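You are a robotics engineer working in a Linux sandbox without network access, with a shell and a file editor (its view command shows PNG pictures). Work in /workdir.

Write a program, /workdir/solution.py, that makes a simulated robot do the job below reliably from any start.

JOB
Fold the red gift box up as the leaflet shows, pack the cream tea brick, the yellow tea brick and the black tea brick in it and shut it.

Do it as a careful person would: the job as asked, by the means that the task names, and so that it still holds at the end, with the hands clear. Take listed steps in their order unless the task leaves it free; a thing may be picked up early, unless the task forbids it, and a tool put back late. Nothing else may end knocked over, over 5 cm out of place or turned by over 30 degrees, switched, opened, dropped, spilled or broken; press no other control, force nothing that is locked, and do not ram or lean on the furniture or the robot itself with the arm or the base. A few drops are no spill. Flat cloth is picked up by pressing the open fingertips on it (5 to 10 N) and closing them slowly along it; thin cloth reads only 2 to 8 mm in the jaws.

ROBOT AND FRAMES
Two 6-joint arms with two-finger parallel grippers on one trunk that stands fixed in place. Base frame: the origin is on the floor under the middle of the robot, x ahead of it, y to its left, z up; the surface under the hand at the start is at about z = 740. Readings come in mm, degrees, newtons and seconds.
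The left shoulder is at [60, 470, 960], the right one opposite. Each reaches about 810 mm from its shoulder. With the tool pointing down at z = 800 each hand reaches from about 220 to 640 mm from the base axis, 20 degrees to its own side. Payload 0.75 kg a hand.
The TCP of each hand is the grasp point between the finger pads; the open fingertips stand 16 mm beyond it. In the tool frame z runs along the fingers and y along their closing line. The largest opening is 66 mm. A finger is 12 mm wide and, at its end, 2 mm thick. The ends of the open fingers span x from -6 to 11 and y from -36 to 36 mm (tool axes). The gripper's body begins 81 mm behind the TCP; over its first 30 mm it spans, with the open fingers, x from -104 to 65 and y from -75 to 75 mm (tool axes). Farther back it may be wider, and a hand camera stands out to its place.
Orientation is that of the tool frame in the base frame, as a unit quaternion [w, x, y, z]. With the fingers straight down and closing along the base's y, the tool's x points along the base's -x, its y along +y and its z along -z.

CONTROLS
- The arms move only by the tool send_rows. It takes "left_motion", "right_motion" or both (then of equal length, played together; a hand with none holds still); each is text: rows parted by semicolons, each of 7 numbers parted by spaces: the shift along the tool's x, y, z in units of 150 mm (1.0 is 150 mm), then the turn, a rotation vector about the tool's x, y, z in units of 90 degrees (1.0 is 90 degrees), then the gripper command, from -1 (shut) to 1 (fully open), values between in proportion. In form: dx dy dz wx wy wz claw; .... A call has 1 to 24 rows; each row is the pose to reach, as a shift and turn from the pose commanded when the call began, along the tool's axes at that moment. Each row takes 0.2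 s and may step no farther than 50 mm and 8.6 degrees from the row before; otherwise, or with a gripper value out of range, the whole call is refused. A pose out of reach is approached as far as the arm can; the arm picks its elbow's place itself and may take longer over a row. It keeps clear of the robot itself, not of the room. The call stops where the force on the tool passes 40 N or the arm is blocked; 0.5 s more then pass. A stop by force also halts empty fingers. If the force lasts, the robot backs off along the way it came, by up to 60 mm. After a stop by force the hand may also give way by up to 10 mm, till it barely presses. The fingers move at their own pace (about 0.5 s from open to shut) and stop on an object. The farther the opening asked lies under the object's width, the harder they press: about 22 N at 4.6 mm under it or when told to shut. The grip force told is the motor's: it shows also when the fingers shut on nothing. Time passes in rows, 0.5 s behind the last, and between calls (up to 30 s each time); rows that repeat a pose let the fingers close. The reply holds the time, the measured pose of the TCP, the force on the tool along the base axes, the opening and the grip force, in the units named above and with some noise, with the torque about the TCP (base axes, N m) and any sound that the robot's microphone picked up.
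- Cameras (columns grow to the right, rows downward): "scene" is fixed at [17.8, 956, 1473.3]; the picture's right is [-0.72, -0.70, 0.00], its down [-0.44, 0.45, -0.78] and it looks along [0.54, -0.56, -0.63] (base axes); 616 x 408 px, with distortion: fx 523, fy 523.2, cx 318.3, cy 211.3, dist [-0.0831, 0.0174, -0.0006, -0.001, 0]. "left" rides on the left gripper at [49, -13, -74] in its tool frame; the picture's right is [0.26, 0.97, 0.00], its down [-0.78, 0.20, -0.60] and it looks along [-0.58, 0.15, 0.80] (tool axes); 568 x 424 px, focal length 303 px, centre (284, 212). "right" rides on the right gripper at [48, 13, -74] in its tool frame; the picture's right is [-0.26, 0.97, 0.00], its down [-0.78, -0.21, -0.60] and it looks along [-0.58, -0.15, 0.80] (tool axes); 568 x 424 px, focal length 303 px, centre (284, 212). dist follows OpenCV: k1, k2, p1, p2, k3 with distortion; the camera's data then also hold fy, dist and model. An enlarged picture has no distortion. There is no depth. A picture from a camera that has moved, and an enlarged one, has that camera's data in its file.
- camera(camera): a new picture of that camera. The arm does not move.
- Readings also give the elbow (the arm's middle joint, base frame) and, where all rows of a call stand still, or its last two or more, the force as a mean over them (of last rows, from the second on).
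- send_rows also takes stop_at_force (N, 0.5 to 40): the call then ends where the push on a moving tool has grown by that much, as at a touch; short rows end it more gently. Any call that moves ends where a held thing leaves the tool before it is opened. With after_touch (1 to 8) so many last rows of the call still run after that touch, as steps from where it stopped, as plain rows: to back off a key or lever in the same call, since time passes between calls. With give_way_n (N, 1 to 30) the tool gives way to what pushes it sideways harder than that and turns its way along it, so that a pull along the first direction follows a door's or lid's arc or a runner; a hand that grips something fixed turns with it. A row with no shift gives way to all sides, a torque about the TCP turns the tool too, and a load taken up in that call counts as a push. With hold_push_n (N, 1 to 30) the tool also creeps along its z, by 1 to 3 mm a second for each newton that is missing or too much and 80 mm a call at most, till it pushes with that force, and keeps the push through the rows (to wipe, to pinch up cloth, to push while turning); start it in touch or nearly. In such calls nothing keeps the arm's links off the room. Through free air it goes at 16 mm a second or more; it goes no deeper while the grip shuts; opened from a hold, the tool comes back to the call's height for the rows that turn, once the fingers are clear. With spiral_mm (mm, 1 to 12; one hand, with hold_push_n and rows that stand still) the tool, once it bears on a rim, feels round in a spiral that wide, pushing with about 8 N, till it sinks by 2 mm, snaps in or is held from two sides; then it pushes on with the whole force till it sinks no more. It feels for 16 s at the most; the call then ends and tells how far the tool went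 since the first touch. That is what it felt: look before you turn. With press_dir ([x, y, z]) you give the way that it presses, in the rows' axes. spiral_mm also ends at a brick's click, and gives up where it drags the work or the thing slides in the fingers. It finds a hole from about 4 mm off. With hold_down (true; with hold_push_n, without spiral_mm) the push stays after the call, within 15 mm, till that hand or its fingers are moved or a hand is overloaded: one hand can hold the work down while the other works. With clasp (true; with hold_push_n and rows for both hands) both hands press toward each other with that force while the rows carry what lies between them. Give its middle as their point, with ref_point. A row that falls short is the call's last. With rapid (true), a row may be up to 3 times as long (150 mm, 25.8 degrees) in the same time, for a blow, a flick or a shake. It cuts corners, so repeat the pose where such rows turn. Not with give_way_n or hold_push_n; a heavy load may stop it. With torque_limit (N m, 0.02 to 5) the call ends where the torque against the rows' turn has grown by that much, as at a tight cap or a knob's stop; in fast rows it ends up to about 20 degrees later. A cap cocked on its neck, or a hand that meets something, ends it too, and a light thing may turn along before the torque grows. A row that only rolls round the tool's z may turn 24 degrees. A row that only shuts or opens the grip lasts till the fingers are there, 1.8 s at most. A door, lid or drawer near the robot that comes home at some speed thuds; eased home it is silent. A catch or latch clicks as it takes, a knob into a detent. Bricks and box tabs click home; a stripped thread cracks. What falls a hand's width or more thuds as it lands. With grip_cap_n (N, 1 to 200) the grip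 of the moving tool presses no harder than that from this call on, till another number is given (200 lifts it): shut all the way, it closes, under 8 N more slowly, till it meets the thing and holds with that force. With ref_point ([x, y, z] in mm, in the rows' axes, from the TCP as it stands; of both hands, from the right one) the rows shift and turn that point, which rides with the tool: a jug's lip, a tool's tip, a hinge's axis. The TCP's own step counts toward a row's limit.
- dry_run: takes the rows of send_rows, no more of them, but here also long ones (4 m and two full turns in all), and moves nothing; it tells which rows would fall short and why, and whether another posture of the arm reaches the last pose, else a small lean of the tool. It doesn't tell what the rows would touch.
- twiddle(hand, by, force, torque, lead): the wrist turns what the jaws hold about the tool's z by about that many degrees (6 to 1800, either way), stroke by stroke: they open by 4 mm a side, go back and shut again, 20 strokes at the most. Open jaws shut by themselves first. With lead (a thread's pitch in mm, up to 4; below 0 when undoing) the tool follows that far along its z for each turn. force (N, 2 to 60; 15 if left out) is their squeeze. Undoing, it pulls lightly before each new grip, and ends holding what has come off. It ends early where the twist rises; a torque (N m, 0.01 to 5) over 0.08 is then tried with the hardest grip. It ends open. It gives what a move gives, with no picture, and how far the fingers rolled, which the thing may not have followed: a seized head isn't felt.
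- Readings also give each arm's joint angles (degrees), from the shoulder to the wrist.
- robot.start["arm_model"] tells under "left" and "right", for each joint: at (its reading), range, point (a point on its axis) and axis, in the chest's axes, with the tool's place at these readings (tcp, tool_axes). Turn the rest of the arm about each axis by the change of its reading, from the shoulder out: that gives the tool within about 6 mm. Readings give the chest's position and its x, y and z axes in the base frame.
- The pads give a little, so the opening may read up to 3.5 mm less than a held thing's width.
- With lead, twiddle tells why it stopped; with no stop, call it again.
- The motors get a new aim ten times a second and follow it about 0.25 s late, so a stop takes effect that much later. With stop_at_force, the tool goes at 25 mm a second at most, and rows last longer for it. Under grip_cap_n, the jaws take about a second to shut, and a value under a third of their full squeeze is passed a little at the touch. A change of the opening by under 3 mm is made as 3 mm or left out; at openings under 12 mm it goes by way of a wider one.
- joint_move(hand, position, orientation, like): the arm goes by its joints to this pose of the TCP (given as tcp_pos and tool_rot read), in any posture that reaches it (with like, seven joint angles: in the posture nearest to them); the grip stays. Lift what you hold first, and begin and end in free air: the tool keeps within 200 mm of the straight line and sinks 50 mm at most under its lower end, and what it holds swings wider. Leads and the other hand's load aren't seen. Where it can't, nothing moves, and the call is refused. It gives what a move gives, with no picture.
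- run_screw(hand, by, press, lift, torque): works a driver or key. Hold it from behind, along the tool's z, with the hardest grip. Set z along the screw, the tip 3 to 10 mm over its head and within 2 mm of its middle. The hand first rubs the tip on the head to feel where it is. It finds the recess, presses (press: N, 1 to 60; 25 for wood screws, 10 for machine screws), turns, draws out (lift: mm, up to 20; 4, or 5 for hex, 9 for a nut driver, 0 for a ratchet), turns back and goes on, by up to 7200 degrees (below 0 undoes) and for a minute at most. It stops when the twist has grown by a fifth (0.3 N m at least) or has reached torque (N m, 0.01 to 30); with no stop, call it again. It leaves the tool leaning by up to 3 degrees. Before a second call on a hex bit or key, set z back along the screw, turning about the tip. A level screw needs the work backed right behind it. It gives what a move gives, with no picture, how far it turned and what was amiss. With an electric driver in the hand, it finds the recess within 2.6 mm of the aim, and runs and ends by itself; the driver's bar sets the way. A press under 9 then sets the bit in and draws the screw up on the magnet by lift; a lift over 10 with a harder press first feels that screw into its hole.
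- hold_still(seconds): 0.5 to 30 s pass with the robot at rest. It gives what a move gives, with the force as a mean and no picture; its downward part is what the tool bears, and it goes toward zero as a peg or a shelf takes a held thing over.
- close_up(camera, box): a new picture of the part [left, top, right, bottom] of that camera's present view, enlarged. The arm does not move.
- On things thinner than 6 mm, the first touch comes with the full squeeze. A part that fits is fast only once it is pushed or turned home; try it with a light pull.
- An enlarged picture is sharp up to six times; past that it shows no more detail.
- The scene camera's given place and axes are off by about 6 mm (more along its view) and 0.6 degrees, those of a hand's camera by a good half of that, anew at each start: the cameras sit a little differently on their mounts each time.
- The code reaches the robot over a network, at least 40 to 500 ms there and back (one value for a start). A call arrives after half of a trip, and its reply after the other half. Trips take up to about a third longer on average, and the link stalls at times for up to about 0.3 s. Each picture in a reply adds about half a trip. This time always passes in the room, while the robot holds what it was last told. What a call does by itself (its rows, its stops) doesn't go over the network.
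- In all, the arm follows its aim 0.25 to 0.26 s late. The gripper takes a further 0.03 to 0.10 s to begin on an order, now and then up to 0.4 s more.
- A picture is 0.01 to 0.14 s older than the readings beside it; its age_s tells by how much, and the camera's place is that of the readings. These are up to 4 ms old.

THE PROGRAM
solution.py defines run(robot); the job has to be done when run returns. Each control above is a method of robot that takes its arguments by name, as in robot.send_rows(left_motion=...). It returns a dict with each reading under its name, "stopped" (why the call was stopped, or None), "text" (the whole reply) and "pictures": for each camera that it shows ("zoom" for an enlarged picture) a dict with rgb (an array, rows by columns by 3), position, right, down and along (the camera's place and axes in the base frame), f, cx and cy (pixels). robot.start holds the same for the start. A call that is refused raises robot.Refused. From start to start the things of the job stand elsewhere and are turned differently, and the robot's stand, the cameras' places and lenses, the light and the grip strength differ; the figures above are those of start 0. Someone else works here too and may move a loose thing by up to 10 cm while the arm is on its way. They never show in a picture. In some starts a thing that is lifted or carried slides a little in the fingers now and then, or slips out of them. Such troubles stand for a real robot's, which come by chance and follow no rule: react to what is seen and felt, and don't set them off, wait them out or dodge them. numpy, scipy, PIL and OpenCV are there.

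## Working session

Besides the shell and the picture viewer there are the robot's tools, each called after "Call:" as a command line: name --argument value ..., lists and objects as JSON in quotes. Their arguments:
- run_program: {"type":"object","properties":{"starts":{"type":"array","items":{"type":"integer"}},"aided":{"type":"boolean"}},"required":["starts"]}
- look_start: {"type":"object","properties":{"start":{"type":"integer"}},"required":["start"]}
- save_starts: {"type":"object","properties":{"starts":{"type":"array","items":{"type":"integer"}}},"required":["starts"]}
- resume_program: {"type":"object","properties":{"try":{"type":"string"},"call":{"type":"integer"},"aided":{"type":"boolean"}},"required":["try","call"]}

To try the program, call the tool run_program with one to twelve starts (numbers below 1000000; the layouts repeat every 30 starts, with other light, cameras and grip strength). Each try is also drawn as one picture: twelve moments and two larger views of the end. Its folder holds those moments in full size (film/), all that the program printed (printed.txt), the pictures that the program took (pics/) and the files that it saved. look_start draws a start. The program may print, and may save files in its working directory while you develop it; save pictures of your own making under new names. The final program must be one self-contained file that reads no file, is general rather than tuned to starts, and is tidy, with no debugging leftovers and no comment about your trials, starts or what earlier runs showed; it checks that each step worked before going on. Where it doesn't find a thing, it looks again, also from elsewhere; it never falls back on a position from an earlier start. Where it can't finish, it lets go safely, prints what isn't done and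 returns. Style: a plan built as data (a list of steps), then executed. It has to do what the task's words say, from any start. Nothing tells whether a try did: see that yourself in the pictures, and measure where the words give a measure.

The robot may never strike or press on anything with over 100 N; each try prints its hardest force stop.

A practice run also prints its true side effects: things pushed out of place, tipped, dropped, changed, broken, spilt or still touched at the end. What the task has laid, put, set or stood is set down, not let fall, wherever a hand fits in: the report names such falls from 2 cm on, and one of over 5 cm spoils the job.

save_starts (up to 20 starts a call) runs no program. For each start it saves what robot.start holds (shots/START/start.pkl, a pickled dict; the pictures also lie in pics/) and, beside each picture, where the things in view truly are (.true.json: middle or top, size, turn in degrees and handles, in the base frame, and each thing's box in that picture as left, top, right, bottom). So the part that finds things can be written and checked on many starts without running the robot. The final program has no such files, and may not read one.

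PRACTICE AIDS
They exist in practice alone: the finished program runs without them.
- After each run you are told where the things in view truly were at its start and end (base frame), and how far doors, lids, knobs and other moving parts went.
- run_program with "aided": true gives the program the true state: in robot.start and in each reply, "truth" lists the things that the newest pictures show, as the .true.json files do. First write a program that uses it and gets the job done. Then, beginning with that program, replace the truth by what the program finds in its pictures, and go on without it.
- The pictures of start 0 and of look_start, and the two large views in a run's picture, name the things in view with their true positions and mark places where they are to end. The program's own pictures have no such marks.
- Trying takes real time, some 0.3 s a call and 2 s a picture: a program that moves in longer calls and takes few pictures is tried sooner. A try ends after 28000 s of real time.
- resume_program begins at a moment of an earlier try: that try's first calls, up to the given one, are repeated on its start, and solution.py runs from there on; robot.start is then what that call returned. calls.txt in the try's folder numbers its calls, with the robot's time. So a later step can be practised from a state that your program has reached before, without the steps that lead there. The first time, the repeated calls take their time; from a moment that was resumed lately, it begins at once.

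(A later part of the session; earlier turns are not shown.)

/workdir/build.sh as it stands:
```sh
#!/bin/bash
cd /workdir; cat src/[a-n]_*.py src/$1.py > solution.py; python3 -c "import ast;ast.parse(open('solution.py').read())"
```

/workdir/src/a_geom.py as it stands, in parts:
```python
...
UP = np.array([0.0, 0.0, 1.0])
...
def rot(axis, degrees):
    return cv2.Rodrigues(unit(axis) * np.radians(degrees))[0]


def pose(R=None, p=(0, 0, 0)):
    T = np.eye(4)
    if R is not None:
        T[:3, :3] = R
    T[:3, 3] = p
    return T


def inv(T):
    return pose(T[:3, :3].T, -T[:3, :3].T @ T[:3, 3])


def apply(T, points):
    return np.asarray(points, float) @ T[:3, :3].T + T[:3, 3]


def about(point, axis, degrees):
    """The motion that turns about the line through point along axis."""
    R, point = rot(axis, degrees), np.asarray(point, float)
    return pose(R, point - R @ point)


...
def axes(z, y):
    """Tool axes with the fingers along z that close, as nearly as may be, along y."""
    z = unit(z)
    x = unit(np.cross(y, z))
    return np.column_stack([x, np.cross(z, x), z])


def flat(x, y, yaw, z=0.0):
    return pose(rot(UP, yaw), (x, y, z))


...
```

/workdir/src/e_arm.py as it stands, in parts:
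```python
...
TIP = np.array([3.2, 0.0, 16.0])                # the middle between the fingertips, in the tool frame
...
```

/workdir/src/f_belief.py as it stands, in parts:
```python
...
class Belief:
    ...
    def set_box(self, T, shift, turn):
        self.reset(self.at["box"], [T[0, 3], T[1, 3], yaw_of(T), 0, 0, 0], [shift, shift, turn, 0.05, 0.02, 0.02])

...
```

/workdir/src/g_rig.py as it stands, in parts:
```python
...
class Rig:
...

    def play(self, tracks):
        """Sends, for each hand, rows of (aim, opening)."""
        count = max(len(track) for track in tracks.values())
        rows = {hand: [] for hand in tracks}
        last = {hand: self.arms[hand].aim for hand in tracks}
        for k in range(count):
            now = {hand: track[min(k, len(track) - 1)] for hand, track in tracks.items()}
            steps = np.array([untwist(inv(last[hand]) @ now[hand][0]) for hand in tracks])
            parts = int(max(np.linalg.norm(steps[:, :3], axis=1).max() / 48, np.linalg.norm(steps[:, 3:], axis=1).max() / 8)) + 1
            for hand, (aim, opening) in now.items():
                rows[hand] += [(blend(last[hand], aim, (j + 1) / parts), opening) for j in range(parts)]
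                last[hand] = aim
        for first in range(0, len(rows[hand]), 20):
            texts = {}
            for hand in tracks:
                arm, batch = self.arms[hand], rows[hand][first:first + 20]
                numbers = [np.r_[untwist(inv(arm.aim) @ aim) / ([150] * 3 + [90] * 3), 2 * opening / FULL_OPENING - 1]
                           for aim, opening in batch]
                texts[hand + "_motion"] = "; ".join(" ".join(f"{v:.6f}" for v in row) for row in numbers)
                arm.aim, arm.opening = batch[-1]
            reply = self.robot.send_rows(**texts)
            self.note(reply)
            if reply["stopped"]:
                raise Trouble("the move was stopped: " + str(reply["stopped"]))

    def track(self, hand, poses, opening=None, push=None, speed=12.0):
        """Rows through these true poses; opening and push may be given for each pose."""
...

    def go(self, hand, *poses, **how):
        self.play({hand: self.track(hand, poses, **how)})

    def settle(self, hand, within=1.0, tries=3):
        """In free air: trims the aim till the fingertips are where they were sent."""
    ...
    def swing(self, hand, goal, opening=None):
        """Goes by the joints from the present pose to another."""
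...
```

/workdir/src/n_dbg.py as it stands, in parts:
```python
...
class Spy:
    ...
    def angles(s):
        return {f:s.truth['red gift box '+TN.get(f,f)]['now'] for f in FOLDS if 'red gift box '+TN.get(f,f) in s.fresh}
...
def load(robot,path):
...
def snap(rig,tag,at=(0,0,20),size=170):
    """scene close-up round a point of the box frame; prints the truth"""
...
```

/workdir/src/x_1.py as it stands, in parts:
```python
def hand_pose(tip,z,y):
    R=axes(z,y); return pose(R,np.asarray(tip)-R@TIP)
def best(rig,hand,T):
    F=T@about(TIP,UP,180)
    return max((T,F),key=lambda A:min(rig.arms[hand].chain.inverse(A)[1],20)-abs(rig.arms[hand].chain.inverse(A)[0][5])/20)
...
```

```bash
cd /workdir && cat src/n_dbg.py src/x_1.py dev.py sn.py
```

```text
import pickle,os,sys
from PIL import Image
np.set_printoptions(precision=1,suppress=True,linewidth=200)
TN={'front':'front wall','top':'wall top','inner':'inner wall','back':'back wall','flap':'lid flap','left wing':'left lid wing','right wing':'right lid wing'}
class Spy:
    """counts calls, remembers the truth"""
    def __init__(s,robot,n=0): s.r=robot; s.n=n; s.start=robot.start; s.Refused=robot.Refused; s.truth={}; s.keep(robot.start); s.log=[]
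    def keep(s,r):
        s.fresh=set()
        for t in r.get('truth') or []:
            if t['name']!='tea brick': s.truth[t['name']]=t; s.fresh.add(t['name'])
        s.bricks=[t for t in r.get('truth') or [] if t['name']=='tea brick']
        if 'clock' in r: s.clock=r['clock']
    def __getattr__(s,name):
        def call(**k):
            s.n+=1
            r=getattr(s.r,name)(**k); s.keep(r); s.last=r
            extra=[l for l in r['text'].splitlines() if not l.startswith(('clock','left_','right_','chest','left joints','right joints')) and 'times; it' not in l]
            if extra and name not in('camera','close_up'): print('   [%d]'%s.n,extra)
            return r
        return call
    def angles(s):
        return {f:s.truth['red gift box '+TN.get(f,f)]['now'] for f in FOLDS if 'red gift box '+TN.get(f,f) in s.fresh}
    def show(s,tag=''):
        b=s.truth['red gift box']
        print('[%d %.0fs]'%(s.n,s.clock),tag,'box',[int(a) for a in b['centre']],int(b['yaw']),'tilt',b['tilt'],' '.join('%s=%d'%(''.join(w[0] for w in f.split()) if ' ' in f else f,a) for f,a in s.angles().items() if abs(a)>.5))
def save(rig,tag):
    r=rig.robot; rig.robot=None
    pickle.dump((r.n,rig),open(f'ck_{r.n}.pkl','wb')) if False else pickle.dump((r.n,{k:v for k,v in rig.__dict__.items() if k not in('belief','arms')},{k:v for k,v in rig.belief.__dict__.items() if k!='chains'},{h:{k:v for k,v in a.__dict__.items() if k not in('chain','belief')} for h,a in rig.arms.items()},{h:a.chain.__dict__ for h,a in rig.arms.items()}),open(f'ck_{r.n}.pkl','wb'))
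    rig.robot=r; print('checkpoint',tag,'call',r.n)
def load(robot,path):
    n,rd,bd,ad,cd=pickle.load(open('/workdir/runs/'+path,'rb'))
    rig=Rig.__new__(Rig); rig.__dict__.update(rd); rig.robot=Spy(robot,n)
    ch={}
    for h in HANDS: ch[h]=Chain.__new__(Chain); ch[h].__dict__.update(cd[h])
    rig.belief=Belief.__new__(Belief); rig.belief.__dict__.update(bd); rig.belief.chains=ch; rig.arms={}
    for h in HANDS:
        a=Arm.__new__(Arm); a.__dict__.update(ad[h]); a.chain=ch[h]; a.belief=rig.belief; rig.arms[h]=a
    return rig
def snap(rig,tag,at=(0,0,20),size=170):
    """scene close-up round a point of the box frame; prints the truth"""
    if not hasattr(rig,'scene'): return
    v=View('scene',rig.scene); P=apply(inv(v.read),apply(rig.belief.box,at)); u=v.project(P); w=size*v.f[0]/P[2]
    w=max(w,52); box=[int(max(u[0]-w,0)),int(max(u[1]-w*.66,0)),int(min(u[0]+w,v.width)),int(min(u[1]+w*.66,v.height))]
    im=np.ascontiguousarray(rig.robot.close_up(camera='scene',box=box)['pictures']['zoom']['rgb'])
    im=np.uint8(255*np.clip(im/np.percentile(im,99),0,1)**.7)
    cv2.putText(im,'%d %s'%(rig.robot.n,tag),(4,18),0,.6,(255,255,0),2); Image.fromarray(im).save('snap_%04d.jpg'%rig.robot.n)
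    rig.robot.show(tag)
def overlay(rig,view,tag=''):
    be=rig.belief; C=inv(be.box)@be.camera(view)[0]; im=np.uint8(255*np.clip(view.rgb/np.percentile(view.rgb,99),0,1)**.7)
    (pts,own,nrm,tg),_=match_rim(view,C,be.angles,3); poses=panel_poses(be.angles)
    for n,P in PANELS.items():
        X=apply(inv(C)@poses[n],np.c_[P.outline,np.full(len(P.outline),MID)])
        if X[:,2].min()>10: cv2.polylines(im,[np.int32(view.project(X)*16)],True,(0,255,255),1,cv2.LINE_AA,4)
    for t in tg: im[int(np.clip(t[1]+.5,0,view.height-1)),int(np.clip(t[0]+.5,0,view.width-1))]=(255,255,0)
    cv2.putText(im,'%d %s %s'%(rig.robot.n,view.name,tag),(4,18),0,.6,(255,255,0),2); Image.fromarray(im).save('snap_%04d%s.jpg'%(rig.robot.n,view.name[0]))
def hand_pose(tip,z,y):
    R=axes(z,y); return pose(R,np.asarray(tip)-R@TIP)
def best(rig,hand,T):
    F=T@about(TIP,UP,180)
    return max((T,F),key=lambda A:min(rig.arms[hand].chain.inverse(A)[1],20)-abs(rig.arms[hand].chain.inverse(A)[0][5])/20)
def look_pose(rig,hand,target,far,lean,roll):
    ch=rig.arms[hand].chain; out=unit(np.r_[(target-ch.shoulder)[:2],0]); side=np.cross(UP,out)
    R=rot(side,-lean[0])@rot(out,lean[1])@rot(UP,roll)@axes(-UP,side)
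    sight=R@unit([-.4,0,.9])
    return pose(R,target-far*sight-R@camera_mount(hand)[:3,3])
def run(robot):
    robot=Spy(robot); rig=Rig(robot); be=rig.belief; rig.scene=robot.start['pictures']['scene']
    b=robot.truth['red gift box']; be.set_box(flat(*b['centre'][:2],b['yaw']),5,2); be.reset(be.at['table'],740,1)
    for h in HANDS:
        be.see_fingers(View(h,robot.start['pictures'][h]))
        arm=rig.arms[h]; T=pose(axes(-UP,[0,1,0]),[300,330*(1 if h=='left' else -1),1000]); x,y,z,w=Rotation.from_matrix(T[:3,:3]).as_quat()
        rig.note(robot.joint_move(hand=h,position=T[:3,3].tolist(),orientation=[w,x,y,z])); arm.aim=T; arm.sent=arm.q.copy()
    for h in HANDS:
        arm=rig.arms[h]; home=be.tool(h,arm.sent)
        for at,far,lean,roll in [((0,30),320,(0,0),0),((0,0),260,(20,0),80),((0,40),230,(20,-25),0),((0,0),260,(20,0),-80),((0,0),220,(10,25),0)]:
            T=look_pose(rig,h,apply(be.box,[*at,0]),far,lean,roll)
            if arm.chain.inverse(T)[1]<3: print('skip'); continue
            rig.swing(h,T); e0=arm.tip-apply(T,TIP); eq=arm.q-arm.sent; rig.settle(h); e1=arm.tip-apply(T,TIP)
            v=rig.view(h); met,tried=be.see_box([v]); print(h,robot.n,met.sum(),tried.sum(),e0,e1,'cal',arm.tip-apply(T,TIP)-e1,eq.round(2).tolist())
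        rig.swing(h,home)
    save(rig,'calibrated')
    # touch tests
    for h,at in (('left',(-60,20,3)),('right',(0,-20,3))):
        arm=rig.arms[h]; B=be.box; home=be.tool(h,arm.sent)
        out=unit(np.r_[(B[:3,3]-arm.chain.shoulder)[:2],0])
        T=best(rig,h,hand_pose(apply(B,at),-UP+.45*out,np.cross(UP,out)))
        rig.swing(h,pose(None,60*UP)@T,opening=0); rig.go(h,pose(None,8*UP)@T); print(apply(inv(B),arm.tip),arm.force)
        for f in (0,2,5,10,15):
            rig.go(h,T,push=-f*UP); print(f,apply(inv(B),arm.tip),arm.force)
        rig.go(h,pose(None,60*UP)@T); rig.swing(h,home,opening=66)
# offline helpers
import json,pickle,glob,os,sys
from PIL import Image
for f in sorted(glob.glob('/workdir/src/[a-m]_*.py')): exec(open(f).read())
def loadpic(path):
    j=json.load(open(path+'.json')); j['rgb']=np.asarray(Image.open(path+'.png').convert('RGB')); return j
def lastrun(): return sorted(glob.glob('/workdir/runs/*'))[-1]
def mosaic(ims,cols,out='/workdir/tmp/a.png',scale=1):
    h=max(i.shape[0] for i in ims); w=max(i.shape[1] for i in ims)
    W=np.zeros((h*((len(ims)+cols-1)//cols),w*cols,3),'uint8')
    for k,i in enumerate(ims):
        if i.ndim==2: i=np.dstack([i]*3)
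        W[h*(k//cols):h*(k//cols)+i.shape[0],w*(k%cols):w*(k%cols)+i.shape[1]]=i
    if scale!=1: W=cv2.resize(W,None,fx=scale,fy=scale,interpolation=cv2.INTER_AREA if scale<1 else cv2.INTER_CUBIC)
    Image.fromarray(W).save(out)
np.set_printoptions(precision=2,suppress=True,linewidth=170)
# mosaic of snaps of the last run: sn.py [first [last [cols [scale]]]]
from dev import *
run=os.environ.get('RUN'); run=glob.glob('/workdir/runs/'+run+'*')[0] if run else lastrun()
a=[float(x) for x in sys.argv[1:]]+[0,9999,3,.8][len(sys.argv)-1:]
fs=[f for f in sorted(glob.glob(run+'/snap_*.jpg')) if a[0]<=int(os.path.basename(f)[5:9])<=a[1]]
mosaic([np.asarray(Image.open(f)) for f in fs],int(a[2]),scale=a[3]); print(len(fs))
```

```bash
cd /workdir && ls runs/010_start12 runs/010_start12/pics | head -50; ls shots/12 shots/12/pics tmp; cat shots/12/pics/*scene*.true.json | head -c 3000
```

```text
runs/010_start12:
calls.txt
ck_37.pkl
film
film.png
pics
printed.txt
solution.py

runs/010_start12/pics:
000_left.json
000_left.png
000_right.json
000_right.png
000_scene.json
000_scene.png
006_left.json
006_left.png
011_left.json
011_left.png
017_left.json
017_left.png
021_left.json
021_left.png
024_left.json
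024_left.png
032_right.json
032_right.png
038_right.json
038_right.png
044_right.json
044_right.png
shots/12:
pics
start.pkl

shots/12/pics:
000_left.json
000_left.png
000_left.true.json
000_right.json
000_right.png
000_right.true.json
000_scene.json
000_scene.png
000_scene.true.json

tmp:
a.png
cal.pkl
m0.png
m1.png
{"time_s": 0.0, "things": [{"name": "red gift box", "centre": [406.0, 112.0, 741.0], "size": [203.0, 123.0, 3.0], "yaw": 31.0, "tilt": 0, "foot_top_z": [740.0, 743.0], "box": [299, 197, 390, 240]}, {"name": "tea brick", "centre": [551.0, -61.0, 749.0], "size": [44.0, 76.0, 18.0], "yaw": 58.0, "tilt": 0, "foot_top_z": [740.0, 758.0], "box": [304, 147, 331, 171]}, {"name": "red gift box inside", "top": [405.0, 113.0, 743.0], "size": [176.0, 86.0], "yaw": 31.0}, {"name": "tea brick", "centre": [279.0, -153.0, 749.0], "size": [44.0, 76.0, 18.0], "yaw": 10.0, "tilt": 0, "foot_top_z": [740.0, 758.0], "box": [413, 154, 432, 178]}, {"name": "tea brick", "centre": [368.0, -188.0, 749.0], "size": [44.0, 76.0, 18.0], "yaw": 105.0, "tilt": 0, "foot_top_z": [740.0, 758.0], "box": [381, 142, 409, 158]}, {"name": "red gift box back wall", "centre": [363.0, 185.0, 741.0], "moves": "turns", "axis": [0.86, 0.51, 0.0], "pivot": [374.0, 165.0, 741.0], "now": -0.0, "shut_open": [90.0, 0.0], "box": [304, 233, 394, 256]}, {"name": "red gift box left back ear", "centre": [257.0, 121.0, 741.0], "handles": [[255.0, 142.0, 741.0]], "moves": "turns", "axis": [0.86, 0.51, 0.0], "pivot": [269.0, 99.0, 741.0], "now": 0.0, "shut_open": [90.0, 0.0], "box": [390, 231, 410, 250]}, {"name": "red gift box left side", "centre": [299.0, 49.0, 741.0], "moves": "turns", "axis": [-0.51, 0.86, 0.0], "pivot": [318.0, 60.0, 741.0], "now": 0.0, "shut_open": [90.0, 0.0], "box": [380, 196, 408, 232]}, {"name":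 "red gift box lid", "centre": [323.0, 253.0, 741.0], "moves": "turns", "axis": [0.86, 0.51, 0.0], "pivot": [352.0, 204.0, 741.0], "now": -0.0, "shut_open": [90.0, 0.0], "box": [308, 248, 404, 298]}, {"name": "red gift box left lid wing", "centre": [224.0, 197.0, 741.0], "handles": [[208.0, 200.0, 741.0]], "moves": "turns", "axis": [-0.51, 0.86, 0.0], "pivot": [239.0, 203.0, 741.0], "now": 0.0, "shut_open": [90.0, 0.0], "box": [393, 250, 418, 287]}, {"name": "red gift box left front ear", "centre": [343.0, -26.0, 741.0], "handles": [[362.0, -40.0, 741.0]], "moves": "turns", "axis": [-0.86, -0.51, 0.0], "pivot": [328.0, -2.0, 741.0], "now": -0.0, "shut_open": [90.0, 0.0], "box": [376, 181, 395, 198]}, {"name": "red gift box front wall", "centre": [449.0, 39.0, 741.0], "moves": "turns", "axis": [-0.86, -0.51, 0.0], "pivot": [437.0, 59.0, 741.0], "now": -0.0, "shut_open": [90.0, 0.0], "box": [297, 185, 379, 203]}, {"name": "red gift box lid flap", "centre": [285.0, 317.0, 741.0], "handles": [[279.0, 326.0, 741.0]], "moves": "turns", "axis": [0.86, 0.51, 0.0], "pivot": [294.0, 301.0, 741.0], "now": 0.0, "shut_open": [90.0, 0.0], "box": [317, 288, 401, 312]}, {"name": "red gift box right back ear", "centre": [470.0, 247.0, 741.0], "handles": [[457.0, 261.0, 741.0]], "moves": "turns", "axis": [0.86, 0.51, 0.0], "pivot": [484.0, 225.0, 741.0], "now": 0.0, "shut_open": [90.0, 0.0], "box": [286, 239, 305, 259]}, {"name": "red gift box right lid wing", "centre": [419.0, 313.0, 741.0], "handles": [[
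```

View /workdir/start0/pics/000_scene.png

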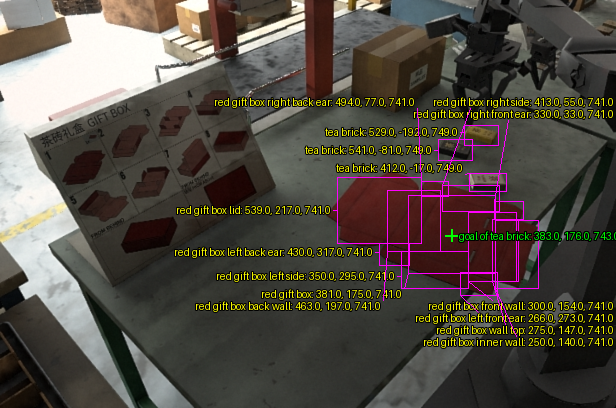

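```bash
cd /workdir && python3 - <<'E'
import re
s=open('src/g_rig.py').read()
s=s.replace('def play(self, tracks):','def play(self, tracks, **options):').replace('self.robot.send_rows(**texts)','self.robot.send_rows(**texts, **options)')
s=s.replace('''    def go(self, hand, *poses, **how):
        self.play({hand: self.track(hand, poses, **how)})''','''    def go(self, hand, *poses, cap=None, **how):
        self.play({hand: self.track(hand, poses, **how)}, **({} if cap is None else {"grip_cap_n": cap}))''')
open('src/g_rig.py','w').write(s)
x=open('src/x_1.py').read()
head=x[:x.index('def run(robot)')]
open('src/n_dbg.py','a').write(head+'''def lift(T,z): return pose(None,z*UP)@T
def st(rig,h,tag=''):
    a=rig.arms[h]; B=inv(rig.belief.box); print('  ',tag,h,'tips',apply(B@a.tool,TIP+[0,a.width/2,0]),apply(B@a.tool,TIP-[0,a.width/2,0]),'w',a.width,'F',a.force,'grip',rig.robot.last.get(h+'_finger_force'))
''')
open('src/x_1.py','w').write(x[x.index('def run(robot)'):])
E
cat > src/x_2.py <<'E'
def run(robot):
    rig=load(robot,'010_start12/ck_37.pkl'); be=rig.belief; B=be.box; h='left'; arm=rig.arms[h]
    u,v=B[:3,0],B[:3,1]
    inner=apply(B,(90,0,3)); w=60
    T=best(rig,h,hand_pose(inner+u*w/2,-UP,u)); T=about(inner,v,2.0)@T
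    rig.swing(h,lift(T,50),opening=w); rig.go(h,lift(T,6)); rig.settle(h); st(rig,h,'above')
    rig.go(h,T,push=-8*UP); st(rig,h,'down'); snap(rig,'down',(110,0,20),110)
    rig.go(h,T,T,T,T,T,opening=0,push=-8*UP,cap=5); st(rig,h,'closed'); snap(rig,'closed',(110,0,20),110)
    for a in (5,12,25,40):
        rig.go(h,about(inner,v,-a)@T,push=-8*UP,speed=8); st(rig,h,a); snap(rig,'rock%d'%a,(110,0,20),110)
    A=about(inner,v,-40)@T
    rig.go(h,A,A,A,opening=66,push=-8*UP,cap=200); snap(rig,'open',(110,0,20),110)
    rig.go(h,lift(A,60)); snap(rig,'up',(110,0,20),110)
E
./build.sh x_2
```

```text
(no output)
```

Call:
resume_program --try "010_start12" --call 37 --aided true

```text
start 12: the program ran to its end; ended at 80 s after 19 calls; force stops 0; side effects: none; picture: runs/011_start12/film.png
truly, at the start (base frame, mm): red gift box middle [406.0, 112.0, 741.0], turned 31.0 degrees; tea brick middle [551.0, -61.0, 749.0], turned 58.0 degrees; red gift box inside top [405.0, 113.0, 743.0], turned 31.0 degrees; tea brick middle [279.0, -153.0, 749.0], turned 10.0 degrees; tea brick middle [368.0, -188.0, 749.0], turned 105.0 degrees; red gift box back wall middle [363.0, 185.0, 741.0], turned to -0.0 degrees (shut 90.0, open 0.0); red gift box left back ear middle [257.0, 121.0, 741.0], turned to 0.0 degrees (shut 90.0, open 0.0); red gift box left side middle [299.0, 49.0, 741.0], turned to 0.0 degrees (shut 90.0, open 0.0); red gift box lid middle [323.0, 253.0, 741.0], turned to -0.0 degrees (shut 90.0, open 0.0); red gift box left lid wing middle [224.0, 197.0, 741.0], turned to 0.0 degrees (shut 90.0, open 0.0); red gift box left front ear middle [343.0, -26.0, 741.0], turned to -0.0 degrees (shut 90.0, open 0.0); red gift box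 front wall middle [449.0, 39.0, 741.0], turned to -0.0 degrees (shut 90.0, open 0.0); red gift box lid flap middle [285.0, 317.0, 741.0], turned to 0.0 degrees (shut 90.0, open 0.0); red gift box right back ear middle [470.0, 247.0, 741.0], turned to 0.0 degrees (shut 90.0, open 0.0); red gift box right lid wing middle [419.0, 313.0, 741.0], turned to 0.0 degrees (shut 90.0, open 0.0); red gift box wall top middle [462.0, 17.0, 741.0], turned to -0.0 degrees (shut 90.0, open 0.0)
truly, at the end (base frame, mm): red gift box middle [405.0, 111.0, 742.0], turned 30.0 degrees; tea brick middle [551.0, -61.0, 749.0], turned 58.0 degrees; red gift box inside top [404.0, 112.0, 743.0], turned 30.0 degrees; tea brick middle [279.0, -153.0, 749.0], turned 10.0 degrees; tea brick middle [368.0, -188.0, 749.0], turned 105.0 degrees; red gift box right side middle [512.0, 174.0, 742.0], turned to 0.1 degrees (shut 90.0, open 0.0); red gift box right front ear middle [556.0, 99.0, 742.0], turned to 0.0 degrees (shut 90.0, open 0.0); red gift box right back ear middle [470.0, 246.0, 742.0], turned to 0.1 degrees (shut 90.0, open 0.0); red gift box front wall middle [448.0, 38.0, 742.0], turned to 0.1 degrees (shut 90.0, open 0.0); red gift box back wall middle [362.0, 183.0, 742.0], turned to 0.0 degrees (shut 90.0, open 0.0); red gift box wall top middle [461.0, 16.0, 742.0], turned to -0.0 degrees (shut 90.0, open 0.0); red gift box right lid wing middle [419.0, 311.0, 742.0], turned to 0.0 degrees (shut 90.0, open 0.0); red gift box inner wall middle [474.0, -6.0, 742.0], turned to -0.0 degrees (shut 90.0, open 0.0); red gift box lid middle [322.0, 252.0, 742.0], turned to -0.0 degrees (shut 90.0, open 0.0); red gift box left side middle [298.0, 48.0, 742.0], turned to 0.0 degrees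 (shut 90.0, open 0.0); red gift box left front ear middle [342.0, -27.0, 742.0], turned to 0.0 degrees (shut 90.0, open 0.0)
truly, parts that move: red gift box back wall turns from 90 (shut) to 0 (open) degrees: -0 at the start, -0 to -0 on the way, 0 at the end; red gift box left back ear turns from 90 (shut) to 0 (open) degrees: 0 at the start, 0 to 0 on the way, 0 at the end; red gift box left side turns from 90 (shut) to 0 (open) degrees: 0 at the start, 0 to 0 on the way, 0 at the end; red gift box lid turns from 90 (shut) to 0 (open) degrees: -0 at the start, -0 to -0 on the way, -0 at the end; red gift box left lid wing turns from 90 (shut) to 0 (open) degrees: 0 at the start, 0 to 0 on the way, 0 at the end; red gift box left front ear turns from 90 (shut) to 0 (open) degrees: -0 at the start, -0 to -0 on the way, 0 at the end; red gift box front wall turns from 90 (shut) to 0 (open) degrees: -0 at the start, -0 to 0.1 on the way, 0.1 at the end; red gift box lid flap turns from 90 (shut) to 0 (open) degrees: 0 at the start, 0 to 0 on the way, 0 at the end
   above left tips [150.    0.1   6.6] [90.   0.2  8.4] w 60.0 F [-13.9   8.7   2.3] grip 0.0
   down left tips [150.    0.5  -1.6] [90.   0.7  0.5] w 60.0 F [-12.8   7.5   9.2] grip 0.4
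[42 62s] down box [406, 112, 741] 31 tilt 0 
   closed left tips [146.8  -0.6  -1. ] [93.1 -0.4  0.7] w 53.7 F [-9.1  5.7 10.3] grip 5.3
[44 68s] closed box [407, 112, 741] 31 tilt 0 
   5 left tips [137.    1.2   2.6] [100.4   1.2   0.6] w 36.6 F [11.1 -7.5 -2.3] grip 0.1
[46 70s] rock5 box [408, 113, 742] 31 tilt 0 rs=1
   12 left tips [123.5   3.2   3.1] [114.    3.2   1.4] w 9.6 F [ 6.1 -4.3 -3.7] grip 0.0
[48 72s] rock12 box [410, 114, 742] 31 tilt 0 
   25 left tips [116.2   3.6   6.5] [116.2   3.6   6.5] w 0.0 F [11.  -9.3 -6.4] grip 23.7
[50 74s] rock25 box [410, 114, 742] 31 tilt 0 
   40 left tips [113.1   4.4  11.6] [113.1   4.4  11.6] w 0.0 F [ 1.9 -1.3  2.3] grip 23.5
[52 76s] rock40 box [410, 114, 742] 31 tilt 0 
[54 78s] open box [408, 112, 741] 31 tilt 0 
[56 80s] up box [405, 111, 742] 30 tilt 0
```

```bash
cd /workdir && python3 sn.py 0 9999 3 0.7
```

```text
8
```

View /workdir/tmp/a.png

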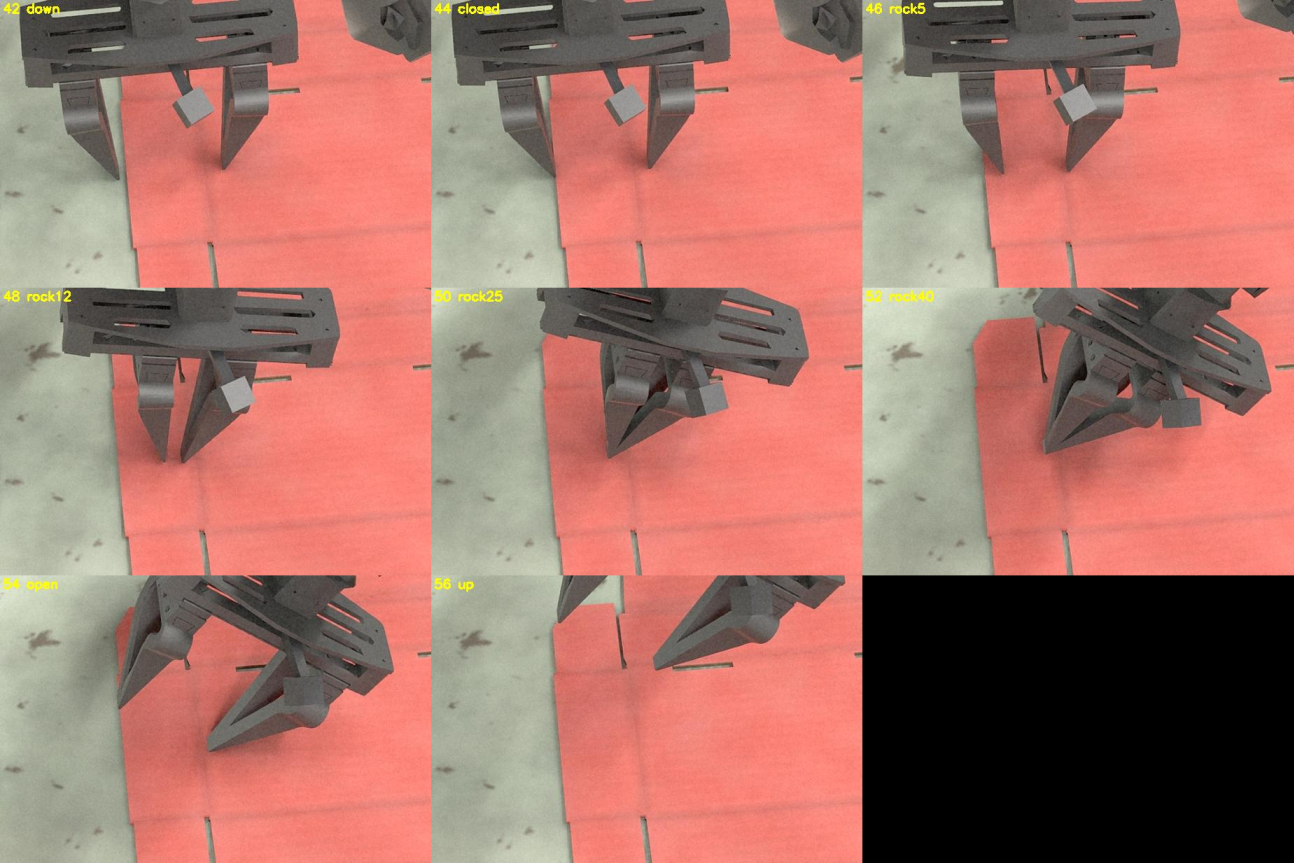

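```bash
cd /workdir && python3 - <<'E'
s=open('src/n_dbg.py').read()
s=s.replace("""'grip',rig.robot.last.get(h+'_finger_force'))""","""'grip',rig.robot.last.get(h+'_finger_force'),ang(rig))""")
s+='''def ang(rig):
    b=rig.robot.truth['red gift box']
    return '| t%s '%b['tilt']+' '.join('%s=%.1f'%(''.join(w[0] for w in f.split()) if ' ' in f else f,a) for f,a in rig.robot.angles().items() if abs(a)>.15)
'''
open('src/n_dbg.py','w').write(s)
E
cat > src/x_2.py <<'E'
def run(robot):
    rig=load(robot,'010_start12/ck_37.pkl'); be=rig.belief; B=be.box; h='left'; arm=rig.arms[h]
    u,v=B[:3,0],B[:3,1]
    # heights
    for at in ((185,0,0),(40,0,3)):
        T=best(rig,h,hand_pose(apply(B,at),-UP,u))
        rig.swing(h,lift(T,40),opening=0); rig.go(h,lift(T,4)); st(rig,h,'above')
        for f in (2,6,12,20): rig.go(h,T,push=-f*UP); st(rig,h,f)
        rig.go(h,lift(T,40))
    for cap,f,roll in ((5,16,2.8),(10,20,2.8),(20,25,2.8)):
        print('cap',cap,f)
        b=rig.robot.truth['red gift box']; snap(rig,'pre',(110,0,20),110); b=rig.robot.truth['red gift box']; be.set_box(flat(*b['centre'][:2],b['yaw']),1,1); B=be.box; u,v=B[:3,0],B[:3,1]
        inner=apply(B,(90,0,3)); w=60
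        T=best(rig,h,hand_pose(inner+u*w/2,-UP,u)); T=about(inner,v,roll)@T
        rig.go(h,lift(T,30),opening=w); rig.go(h,lift(T,6)); 
        rig.go(h,T,push=-f*UP); st(rig,h,'down')
        rig.go(h,T,T,T,T,T,opening=0,push=-f*UP,cap=cap); st(rig,h,'closed')
        for a in (1,2,3,4,6,9,14,20,30):
            rig.go(h,about(inner,v,-a)@T,push=-f*UP,speed=8); st(rig,h,a)
            if arm.width<42: break
        A=about(inner,v,-a)@T
        rig.go(h,lift(A,30)); rig.go(h,lift(A,30),opening=66,cap=200)
E
./build.sh x_2
```

```text
(no output)
```

Call:
resume_program --try "010_start12" --call 37 --aided true

```text
start 12: the program ran to its end; ended at 128 s after 51 calls; force stops 0; side effects: none; picture: runs/012_start12/film.png
truly, at the start (base frame, mm): red gift box middle [406.0, 112.0, 741.0], turned 31.0 degrees; tea brick middle [551.0, -61.0, 749.0], turned 58.0 degrees; red gift box inside top [405.0, 113.0, 743.0], turned 31.0 degrees; tea brick middle [279.0, -153.0, 749.0], turned 10.0 degrees; tea brick middle [368.0, -188.0, 749.0], turned 105.0 degrees; red gift box back wall middle [363.0, 185.0, 741.0], turned to -0.0 degrees (shut 90.0, open 0.0); red gift box left back ear middle [257.0, 121.0, 741.0], turned to 0.0 degrees (shut 90.0, open 0.0); red gift box left side middle [299.0, 49.0, 741.0], turned to 0.0 degrees (shut 90.0, open 0.0); red gift box lid middle [323.0, 253.0, 741.0], turned to -0.0 degrees (shut 90.0, open 0.0); red gift box left lid wing middle [224.0, 197.0, 741.0], turned to 0.0 degrees (shut 90.0, open 0.0); red gift box left front ear middle [343.0, -26.0, 741.0], turned to -0.0 degrees (shut 90.0, open 0.0); red gift box front wall middle [449.0, 39.0, 741.0], turned to -0.0 degrees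 (shut 90.0, open 0.0); red gift box lid flap middle [285.0, 317.0, 741.0], turned to 0.0 degrees (shut 90.0, open 0.0); red gift box right back ear middle [470.0, 247.0, 741.0], turned to 0.0 degrees (shut 90.0, open 0.0); red gift box right lid wing middle [419.0, 313.0, 741.0], turned to 0.0 degrees (shut 90.0, open 0.0); red gift box wall top middle [462.0, 17.0, 741.0], turned to -0.0 degrees (shut 90.0, open 0.0)
truly, at the end (base frame, mm): red gift box middle [406.0, 109.0, 742.0], turned 32.0 degrees; tea brick middle [551.0, -61.0, 749.0], turned 58.0 degrees; red gift box inside top [405.0, 110.0, 743.0], turned 32.0 degrees; tea brick middle [279.0, -153.0, 749.0], turned 10.0 degrees; tea brick middle [368.0, -188.0, 749.0], turned 105.0 degrees; red gift box right side middle [511.0, 175.0, 742.0], turned to 2.1 degrees (shut 90.0, open 0.0); red gift box right back ear middle [466.0, 246.0, 742.0], turned to 0.0 degrees (shut 90.0, open 0.0); red gift box right front ear middle [557.0, 101.0, 742.0], turned to -0.0 degrees (shut 90.0, open 0.0); red gift box back wall middle [361.0, 180.0, 742.0], turned to -0.0 degrees (shut 90.0, open 0.0); red gift box front wall middle [451.0, 37.0, 742.0], turned to 0.0 degrees (shut 90.0, open 0.0); red gift box right lid wing middle [414.0, 310.0, 742.0], turned to 0.1 degrees (shut 90.0, open 0.0); red gift box wall top middle [465.0, 16.0, 742.0], turned to -0.0 degrees (shut 90.0, open 0.0); red gift box inner wall middle [478.0, -6.0, 742.0], turned to -0.0 degrees (shut 90.0, open 0.0); red gift box lid middle [319.0, 247.0, 741.0], turned to 0.0 degrees (shut 90.0, open 0.0); red gift box left side middle [301.0, 43.0, 742.0], turned to -0.0 degrees (shut 90.0, open 0.0); red gift box lid flap middle [279.0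, 310.0, 742.0], turned to 0.0 degrees (shut 90.0, open 0.0)
truly, parts that move: red gift box back wall turns from 90 (shut) to 0 (open) degrees: -0 at the start, -0 to -0 on the way, -0 at the end; red gift box left back ear turns from 90 (shut) to 0 (open) degrees: 0 at the start, 0 to 0 on the way, 0 at the end; red gift box left side turns from 90 (shut) to 0 (open) degrees: 0 at the start, 0 to 0 on the way, -0 at the end; red gift box lid turns from 90 (shut) to 0 (open) degrees: -0 at the start, -0 to -0 on the way, 0 at the end; red gift box left lid wing turns from 90 (shut) to 0 (open) degrees: 0 at the start, 0 to 0 on the way, 0 at the end; red gift box left front ear turns from 90 (shut) to 0 (open) degrees: -0 at the start, -0 to -0 on the way, 0 at the end; red gift box front wall turns from 90 (shut) to 0 (open) degrees: -0 at the start, -0 to 0.1 on the way, 0 at the end; red gift box lid flap turns from 90 (shut) to 0 (open) degrees: 0 at the start, 0 to 0 on the way, 0 at the end
[38.2  1.6  1.3] w 0.0 F [-2.3  2.1 14.4] grip 26.0 | t0 
   20 left tips [38.2  1.7  1.3] [38.2  1.7  1.3] w 0.0 F [ 4.1 -3.9 22.8] grip 25.3 | t0 
cap 5 16
[52 73s] pre box [405, 113, 742] 31 tilt 0 
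   down left tips [149.2   3.2  -2.7] [89.3  3.4  0.5] w 60.0 F [-4.8  3.  17.5] grip 0.0 | t0 
   closed left tips [146.9   3.   -2.7] [90.9  3.3  0.4] w 56.1 F [-7.   4.6 17.3] grip 6.6 | t0 
   1 left tips [146.9   3.2  -1.8] [90.8  3.4  0.4] w 56.1 F [11.8 -7.6  4.8] grip 6.4 | t0 rs=1.4
   2 left tips [146.8   2.9  -0.7] [90.7  3.2  0.5] w 56.1 F [11.1 -5.8  5.9] grip 6.6 | t0 rs=2.6
   3 left tips [146.8   3.    0.4] [90.7  3.1  0.6] w 56.1 F [10.3 -6.3  5.7] grip 5.9 | t0 rs=4.0
   4 left tips [147.    3.    1.5] [90.9  3.3  0.7] w 56.1 F [10.6 -5.1  5.5] grip 6.2 | t0 rs=5.1
   6 left tips [146.7   2.9   3.4] [91.   3.2  0.8] w 55.8 F [10.9 -6.6  3.8] grip 5.5 | t0 rs=7.4
   9 left tips [146.2   2.8   6.4] [90.6  3.1  0.9] w 55.8 F [10.2 -7.2  3.3] grip 5.6 | t0 rs=11.1
   14 left tips [135.4   3.1   8.2] [96.5  3.4  0.8] w 39.6 F [ 7.4 -5.9  1.2] grip 0.3 | t0 
cap 10 20
[66 93s] pre box [410, 114, 742] 31 tilt 0 
   down left tips [149.8   3.8  -2.8] [89.   4.   0.5] w 60.9 F [ 4.8 -2.9 22.4] grip 0.1 | t0 
   closed left tips [148.1   3.6  -2.9] [91.8  3.6  0.3] w 56.4 F [-2.6  2.7 20.4] grip 7.9 | t0 
   1 left tips [148.1   3.6  -1.9] [91.8  3.6  0.3] w 56.4 F [12.3 -5.4  7.2] grip 7.6 | t0 rs=1.3
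   2 left tips [148.2   4.   -0.6] [92.1  4.1  0.6] w 56.1 F [12.4 -6.2  6.4] grip 10.2 | t0 rs=2.6
   3 left tips [148.2   4.    0.6] [92.1  4.   0.7] w 56.1 F [11.1 -5.6  7.3] grip 9.4 | t0 rs=4.1
   4 left tips [148.    3.8   1.5] [91.9  3.8  0.6] w 56.1 F [11.7 -4.8  7.4] grip 9.1 | t0 rs=5.3
   6 left tips [148.1   3.9   3.5] [92.   3.9  0.7] w 56.1 F [11.4 -4.3  6.8] grip 9.1 | t0 rs=7.9
   9 left tips [147.5   3.5   6.3] [92.   3.6  0.9] w 55.8 F [ 9.7 -5.   8.6] grip 9.0 | t0 rs=11.4
   14 left tips [137.3   3.4   9.2] [95.5  3.4  1.1] w 42.6 F [ 4.7 -2.9  3.8] grip 0.0 | t0 rs=1.2
   20 left tips [123.3   4.5   7.5] [102.9   4.6   1.4] w 21.3 F [ 4.3 -4.2  3.3] grip 0.0 | t0 rs=1.2
cap 20 25
[81 113s] pre box [417, 117, 741] 32 tilt 0 rs=1
   down left tips [148.3   3.2  -2.7] [89.3  3.4  0.5] w 59.1 F [ 5.6 -4.1 26.4] grip 0.0 | t0 rs=1.2
   closed left tips [146.9   3.1  -2.5] [91.2  3.3  0.5] w 55.8 F [ 0.1 -0.3 25.2] grip 17.6 | t0 rs=1.2
   1 left tips [139.7   4.2  -0.3] [102.9   4.3   0.8] w 36.9 F [11.3 -4.3  7.2] grip 6.7 | t0 rs=2.8
```

```bash
cd /workdir && cat $(ls -d runs/* | tail -1)/printed.txt | head -24
```

```text
   above left tips [185.    0.6   4.1] [185.    0.6   4.1] w 0.0 F [ 3.3 -1.7  3.1] grip 25.3 | t0 
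   2 left tips [184.7   1.   -2.6] [184.7   1.   -2.6] w 0.0 F [ 3.4 -1.7  3.1] grip 25.7 | t0 
   6 left tips [184.8   1.2  -3.3] [184.8   1.2  -3.3] w 0.0 F [-12.8   6.9   6.4] grip 26.1 | t0 
   12 left tips [184.9   1.3  -3.4] [184.9   1.3  -3.4] w 0.0 F [13.8 -8.  14. ] grip 25.9 | t0 
   20 left tips [184.9   1.3  -3.3] [184.9   1.3  -3.3] w 0.0 F [ 8.8 -4.8 20.7] grip 25.3 | t0 
   above left tips [38.2  1.2  6.3] [38.2  1.2  6.3] w 0.0 F [-1.2  0.7  3.7] grip 25.5 | t0 
   2 left tips [38.   1.6  1.3] [38.   1.6  1.3] w 0.0 F [ 1.7 -0.7  7.3] grip 25.8 | t0 
   6 left tips [38.1  1.6  1.3] [38.1  1.6  1.3] w 0.0 F [ 2.  -0.9 11.1] grip 25.4 | t0 
   12 left tips [38.2  1.6  1.3] [38.2  1.6  1.3] w 0.0 F [-2.3  2.1 14.4] grip 26.0 | t0 
   20 left tips [38.2  1.7  1.3] [38.2  1.7  1.3] w 0.0 F [ 4.1 -3.9 22.8] grip 25.3 | t0 
cap 5 16
[52 73s] pre box [405, 113, 742] 31 tilt 0 
   down left tips [149.2   3.2  -2.7] [89.3  3.4  0.5] w 60.0 F [-4.8  3.  17.5] grip 0.0 | t0 
   closed left tips [146.9   3.   -2.7] [90.9  3.3  0.4] w 56.1 F [-7.   4.6 17.3] grip 6.6 | t0 
   1 left tips [146.9   3.2  -1.8] [90.8  3.4  0.4] w 56.1 F [11.8 -7.6  4.8] grip 6.4 | t0 rs=1.4
   2 left tips [146.8   2.9  -0.7] [90.7  3.2  0.5] w 56.1 F [11.1 -5.8  5.9] grip 6.6 | t0 rs=2.6
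   3 left tips [146.8   3.    0.4] [90.7  3.1  0.6] w 56.1 F [10.3 -6.3  5.7] grip 5.9 | t0 rs=4.0
   4 left tips [147.    3.    1.5] [90.9  3.3  0.7] w 56.1 F [10.6 -5.1  5.5] grip 6.2 | t0 rs=5.1
   6 left tips [146.7   2.9   3.4] [91.   3.2  0.8] w 55.8 F [10.9 -6.6  3.8] grip 5.5 | t0 rs=7.4
   9 left tips [146.2   2.8   6.4] [90.6  3.1  0.9] w 55.8 F [10.2 -7.2  3.3] grip 5.6 | t0 rs=11.1
   14 left tips [135.4   3.1   8.2] [96.5  3.4  0.8] w 39.6 F [ 7.4 -5.9  1.2] grip 0.3 | t0 
cap 10 20
[66 93s] pre box [410, 114, 742] 31 tilt 0 
   down left tips [149.8   3.8  -2.8] [89.   4.   0.5] w 60.9 F [ 4.8 -2.9 22.4] grip 0.1 | t0 
```

```bash
cd /workdir && cat >> src/n_dbg.py <<'E'
def true_box(rig):
    b=rig.robot.truth['red gift box']; rig.belief.set_box(flat(*b['centre'][:2],b['yaw']),1,1); B=rig.belief.box
    return B,B[:3,0],B[:3,1]
E
cat > src/x_2.py <<'E'
def run(robot):
    rig=load(robot,'010_start12/ck_37.pkl'); be=rig.belief; B=be.box; h='right'; arm=rig.arms[h]
    u,v=B[:3,0],B[:3,1]
    H=best(rig,'left',hand_pose(apply(B,(40,0,2)),-UP-.5*u,u))
    rig.swing('left',lift(H,40),opening=0); rig.go('left',lift(H,4)); rig.go('left',H,push=-22*UP); st(rig,'left')
    snap(rig,'pre',(-90,0,20),130)
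    for f,lean in ((5,15),(10,15),(16,15),(10,40)):
        print('radial',f,'lean',lean)
        snap(rig,'pre',(-90,0,20),130); B,u,v=true_box(rig)
        edge=apply(B,(-146,0,0)); piv=apply(B,(-101.5,0,1.5)); w=66
        R=rot(v,-lean)@axes(-UP,u)
        def at(p): return best(rig,h,pose(R,p-R@(TIP+[0,-w/2,0])))
        T=at(edge-6*u+UP*1)
        rig.swing(h,lift(T,40),opening=w); rig.go(h,lift(T,4)); rig.go(h,T,push=-6*UP); st(rig,h,'down')
        T=at(edge+UP*(apply(inv(B),apply(arm.tool,TIP+[0,w/2,0]))[2]*0))
        rig.go(h,T,push=-4*UP+f*u,speed=3); st(rig,h,'in')
        for a in (4,8,12,16,20,26,34,45,60):
            M=about(piv,v,a); rig.go(h,at(apply(M,edge)),push=f*(M[:3,:3]@u)+3*(M[:3,:3]@UP),speed=5); st(rig,h,a)
            if a>10 and rig.robot.angles().get('left side',0)<a/3: break
        rig.go(h,pose(None,-25*u+25*UP)@at(apply(M,edge))); st(rig,h,'off')
        if rig.robot.angles().get('left side',0)>8: break
    snap(rig,'end',(-90,0,20),130)
E
./build.sh x_2
```

```text
(no output)
```

Call:
resume_program --try "010_start12" --call 37 --aided true

```text
start 12: the program ran to its end; ended at 101 s after 44 calls; force stops 0; side effects: brick box is still touched; picture: runs/013_start12/film.png
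truly, at the start (base frame, mm): red gift box middle [406.0, 112.0, 741.0], turned 31.0 degrees; tea brick middle [551.0, -61.0, 749.0], turned 58.0 degrees; red gift box inside top [405.0, 113.0, 743.0], turned 31.0 degrees; tea brick middle [279.0, -153.0, 749.0], turned 10.0 degrees; tea brick middle [368.0, -188.0, 749.0], turned 105.0 degrees; red gift box back wall middle [363.0, 185.0, 741.0], turned to -0.0 degrees (shut 90.0, open 0.0); red gift box left back ear middle [257.0, 121.0, 741.0], turned to 0.0 degrees (shut 90.0, open 0.0); red gift box left side middle [299.0, 49.0, 741.0], turned to 0.0 degrees (shut 90.0, open 0.0); red gift box lid middle [323.0, 253.0, 741.0], turned to -0.0 degrees (shut 90.0, open 0.0); red gift box left lid wing middle [224.0, 197.0, 741.0], turned to 0.0 degrees (shut 90.0, open 0.0); red gift box left front ear middle [343.0, -26.0, 741.0], turned to -0.0 degrees (shut 90.0, open 0.0); red gift box front wall middle [449.0, 39.0, 741.0], turned to -0.0 degrees (shut 90.0, open 0.0); red gift box lid flap middle [285.0, 317.0, 741.0], turned to 0.0 degrees (shut 90.0, open 0.0); red gift box right back ear middle [470.0, 247.0, 741.0], turned to 0.0 degrees (shut 90.0, open 0.0); red gift box right lid wing middle [419.0, 313.0, 741.0], turned to 0.0 degrees (shut 90.0, open 0.0); red gift box wall top middle [462.0, 17.0, 741.0], turned to -0.0 degrees (shut 90.0, open 0.0)
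truly, at the end (base frame, mm): red gift box middle [407.0, 113.0, 741.0], turned 29.0 degrees; red gift box inside top [406.0, 115.0, 743.0], turned 29.0 degrees; tea brick middle [279.0, -153.0, 749.0], turned 10.0 degrees; tea brick middle [368.0, -188.0, 749.0], turned 105.0 degrees; red gift box right side middle [515.0, 175.0, 742.0], turned to 0.0 degrees (shut 90.0, open 0.0); red gift box front wall middle [448.0, 40.0, 742.0], turned to 0.0 degrees (shut 90.0, open 0.0); red gift box back wall middle [365.0, 187.0, 741.0], turned to 0.0 degrees (shut 90.0, open 0.0); red gift box right front ear middle [557.0, 99.0, 742.0], turned to -0.0 degrees (shut 90.0, open 0.0); red gift box right back ear middle [473.0, 247.0, 742.0], turned to 0.0 degrees (shut 90.0, open 0.0); red gift box left side middle [299.0, 52.0, 742.0], turned to 0.0 degrees (shut 90.0, open 0.0); red gift box left back ear middle [258.0, 125.0, 742.0], turned to 0.0 degrees (shut 90.0, open 0.0); red gift box lid middle [326.0, 256.0, 742.0], turned to -0.0 degrees (shut 90.0, open 0.0); red gift box right lid wing middle [424.0, 314.0, 742.0], turned to 0.0 degrees (shut 90.0, open 0.0); red gift box left lid wing middle [226.0, 202.0, 742.0], turned to -0.0 degrees (shut 90.0, open 0.0); red gift box lid flap middle [289.0, 320.0, 742.0], turned to 0.0 degrees (shut 90.0, open 0.0); leaflet middle [700.0, 476.0, 873.0], turned -91.0 degrees
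truly, parts that move: red gift box back wall turns from 90 (shut) to 0 (open) degrees: -0 at the start, -0 to -0 on the way, 0 at the end; red gift box left back ear turns from 90 (shut) to 0 (open) degrees: 0 at the start, 0 to 0 on the way, 0 at the end; red gift box left side turns from 90 (shut) to 0 (open) degrees: 0 at the start, 0 to 10.5 on the way, 0 at the end; red gift box lid turns from 90 (shut) to 0 (open) degrees: -0 at the start, -0 to -0 on the way, -0 at the end; red gift box left lid wing turns from 90 (shut) to 0 (open) degrees: 0 at the start, 0 to 0 on the way, -0 at the end; red gift box left front ear turns from 90 (shut) to 0 (open) degrees: -0 at the start, -0 to -0 on the way, 0 at the end; red gift box front wall turns from 90 (shut) to 0 (open) degrees: -0 at the start, -0 to -0 on the way, 0 at the end; red gift box lid flap turns from 90 (shut) to 0 (open) degrees: 0 at the start, 0 to 0 on the way, 0 at the end
6.0 F [ 0.5  2.6 13.3] grip 0.0 | t0 
   in right tips [-146.5   -2.7    0.1] [-82.6  -2.1  16.6] w 66.0 F [-11.2 -22.7   7. ] grip 0.1 | t0 
   4 right tips [-145.9   -2.6    1.5] [-82.   -2.3  18.1] w 66.0 F [-2.6 -1.8 -7.8] grip 0.1 | t0 ls=1.7
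   8 right tips [-145.3   -1.8    5.2] [-81.4  -1.4  22. ] w 66.0 F [ 1.9 10.5 -7.7] grip 0.3 | t0 ls=6.1
   12 right tips [-144.7   -1.4    8.6] [-80.9  -1.3  25.5] w 66.0 F [-1.2 -1.9 -7.5] grip 0.2 | t0 ls=0.8
   off right tips [-170.9    1.2   33.3] [-107.2    1.8   50.3] w 66.0 F [ 6.2 17.3 -3.5] grip 0.0 | t0 
radial 16 lean 15
[61 82s] pre box [406, 112, 741] 30 tilt 0 
   down right tips [-154.1   -0.7   -0.2] [-90.2  -0.4  16.2] w 66.0 F [ 2.5  8.2 13.4] grip 0.1 | t0 
   in right tips [-145.3   -3.3    0.1] [-81.5  -2.9  16.8] w 66.0 F [-14.4 -26.6   8. ] grip 0.1 | t0 
   4 right tips [-144.9   -2.5    3.1] [-81.   -2.2  19.6] w 66.0 F [ -7.8 -11.   -7.8] grip 0.2 | t0 ls=3.5
   8 right tips [-144.7   -2.1    3.5] [-80.8  -1.8  20.1] w 66.0 F [-5.5 -0.8 -8.3] grip 0.3 | t0 ls=4.3
   12 right tips [-144.3   -1.4    5.2] [-80.5  -1.2  22. ] w 66.0 F [-2.5  3.1 -7.6] grip 0.4 | t0 ls=6.5
   16 right tips [-143.7   -1.     8.3] [-79.8  -0.7  25.1] w 66.0 F [-3.   3.1 -8.5] grip 0.1 | t0 ls=10.5
   20 right tips [-136.6   -3.6   17.1] [-73.1  -3.7  34.8] w 66.0 F [-1.8 -3.1 -6.1] grip 0.0 | t0 
   off right tips [-169.1    1.7   39.2] [-105.3    1.8   56.1] w 66.0 F [ 6.3 17.6 -3.7] grip 0.0 | t0 
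radial 10 lean 40
[72 92s] pre box [407, 114, 741] 29 tilt 0 
   [74] ["right hand out of reach, approached as far as the arm can: row 1 (row 1: the arm would meet the robot's body; short by 19.0 mm and 1.0 degrees)"]
   [75] ["right hand out of reach, approached as far as the arm can: row 1 (row 1: the arm would meet the robot's body; short by 13.0 mm and 1.0 degrees)"]
   down right tips [-152.3    1.9   40.5] [-101.9    1.7   83.2] w 66.0 F [1.1 7.5 0. ] grip 0.1 | t0 
   in right tips [-140.3   -0.4   48.4] [-90.4  -1.   91.6] w 66.0 F [-2.6 -7.3  1.4] grip 0.0 | t0 
   4 right tips [-136.9    0.1   61.4] [-87.7  -0.5 105.4] w 66.0 F [-0.1 -2.3 -5.1] grip 0.0 | t0 
   8 right tips [-136.1    0.7   64.8] [-87.    0.  108.9] w 66.0 F [ 1.5  2.3 -6.7] grip 0.1 | t0 
   12 right tips [-136.6    0.5   66.3] [-87.4   0.  110.2] w 66.0 F [ 0.3 -2.3 -6.7] grip 0.1 | t0 
   off right tips [-166.7    4.1   87.6] [-117.2    3.5  131.3] w 66.0 F [ 3.4 13.3 -5.6] grip 0.1 | t0 
[81 101s] end box [407, 113, 741] 29 tilt 0
```

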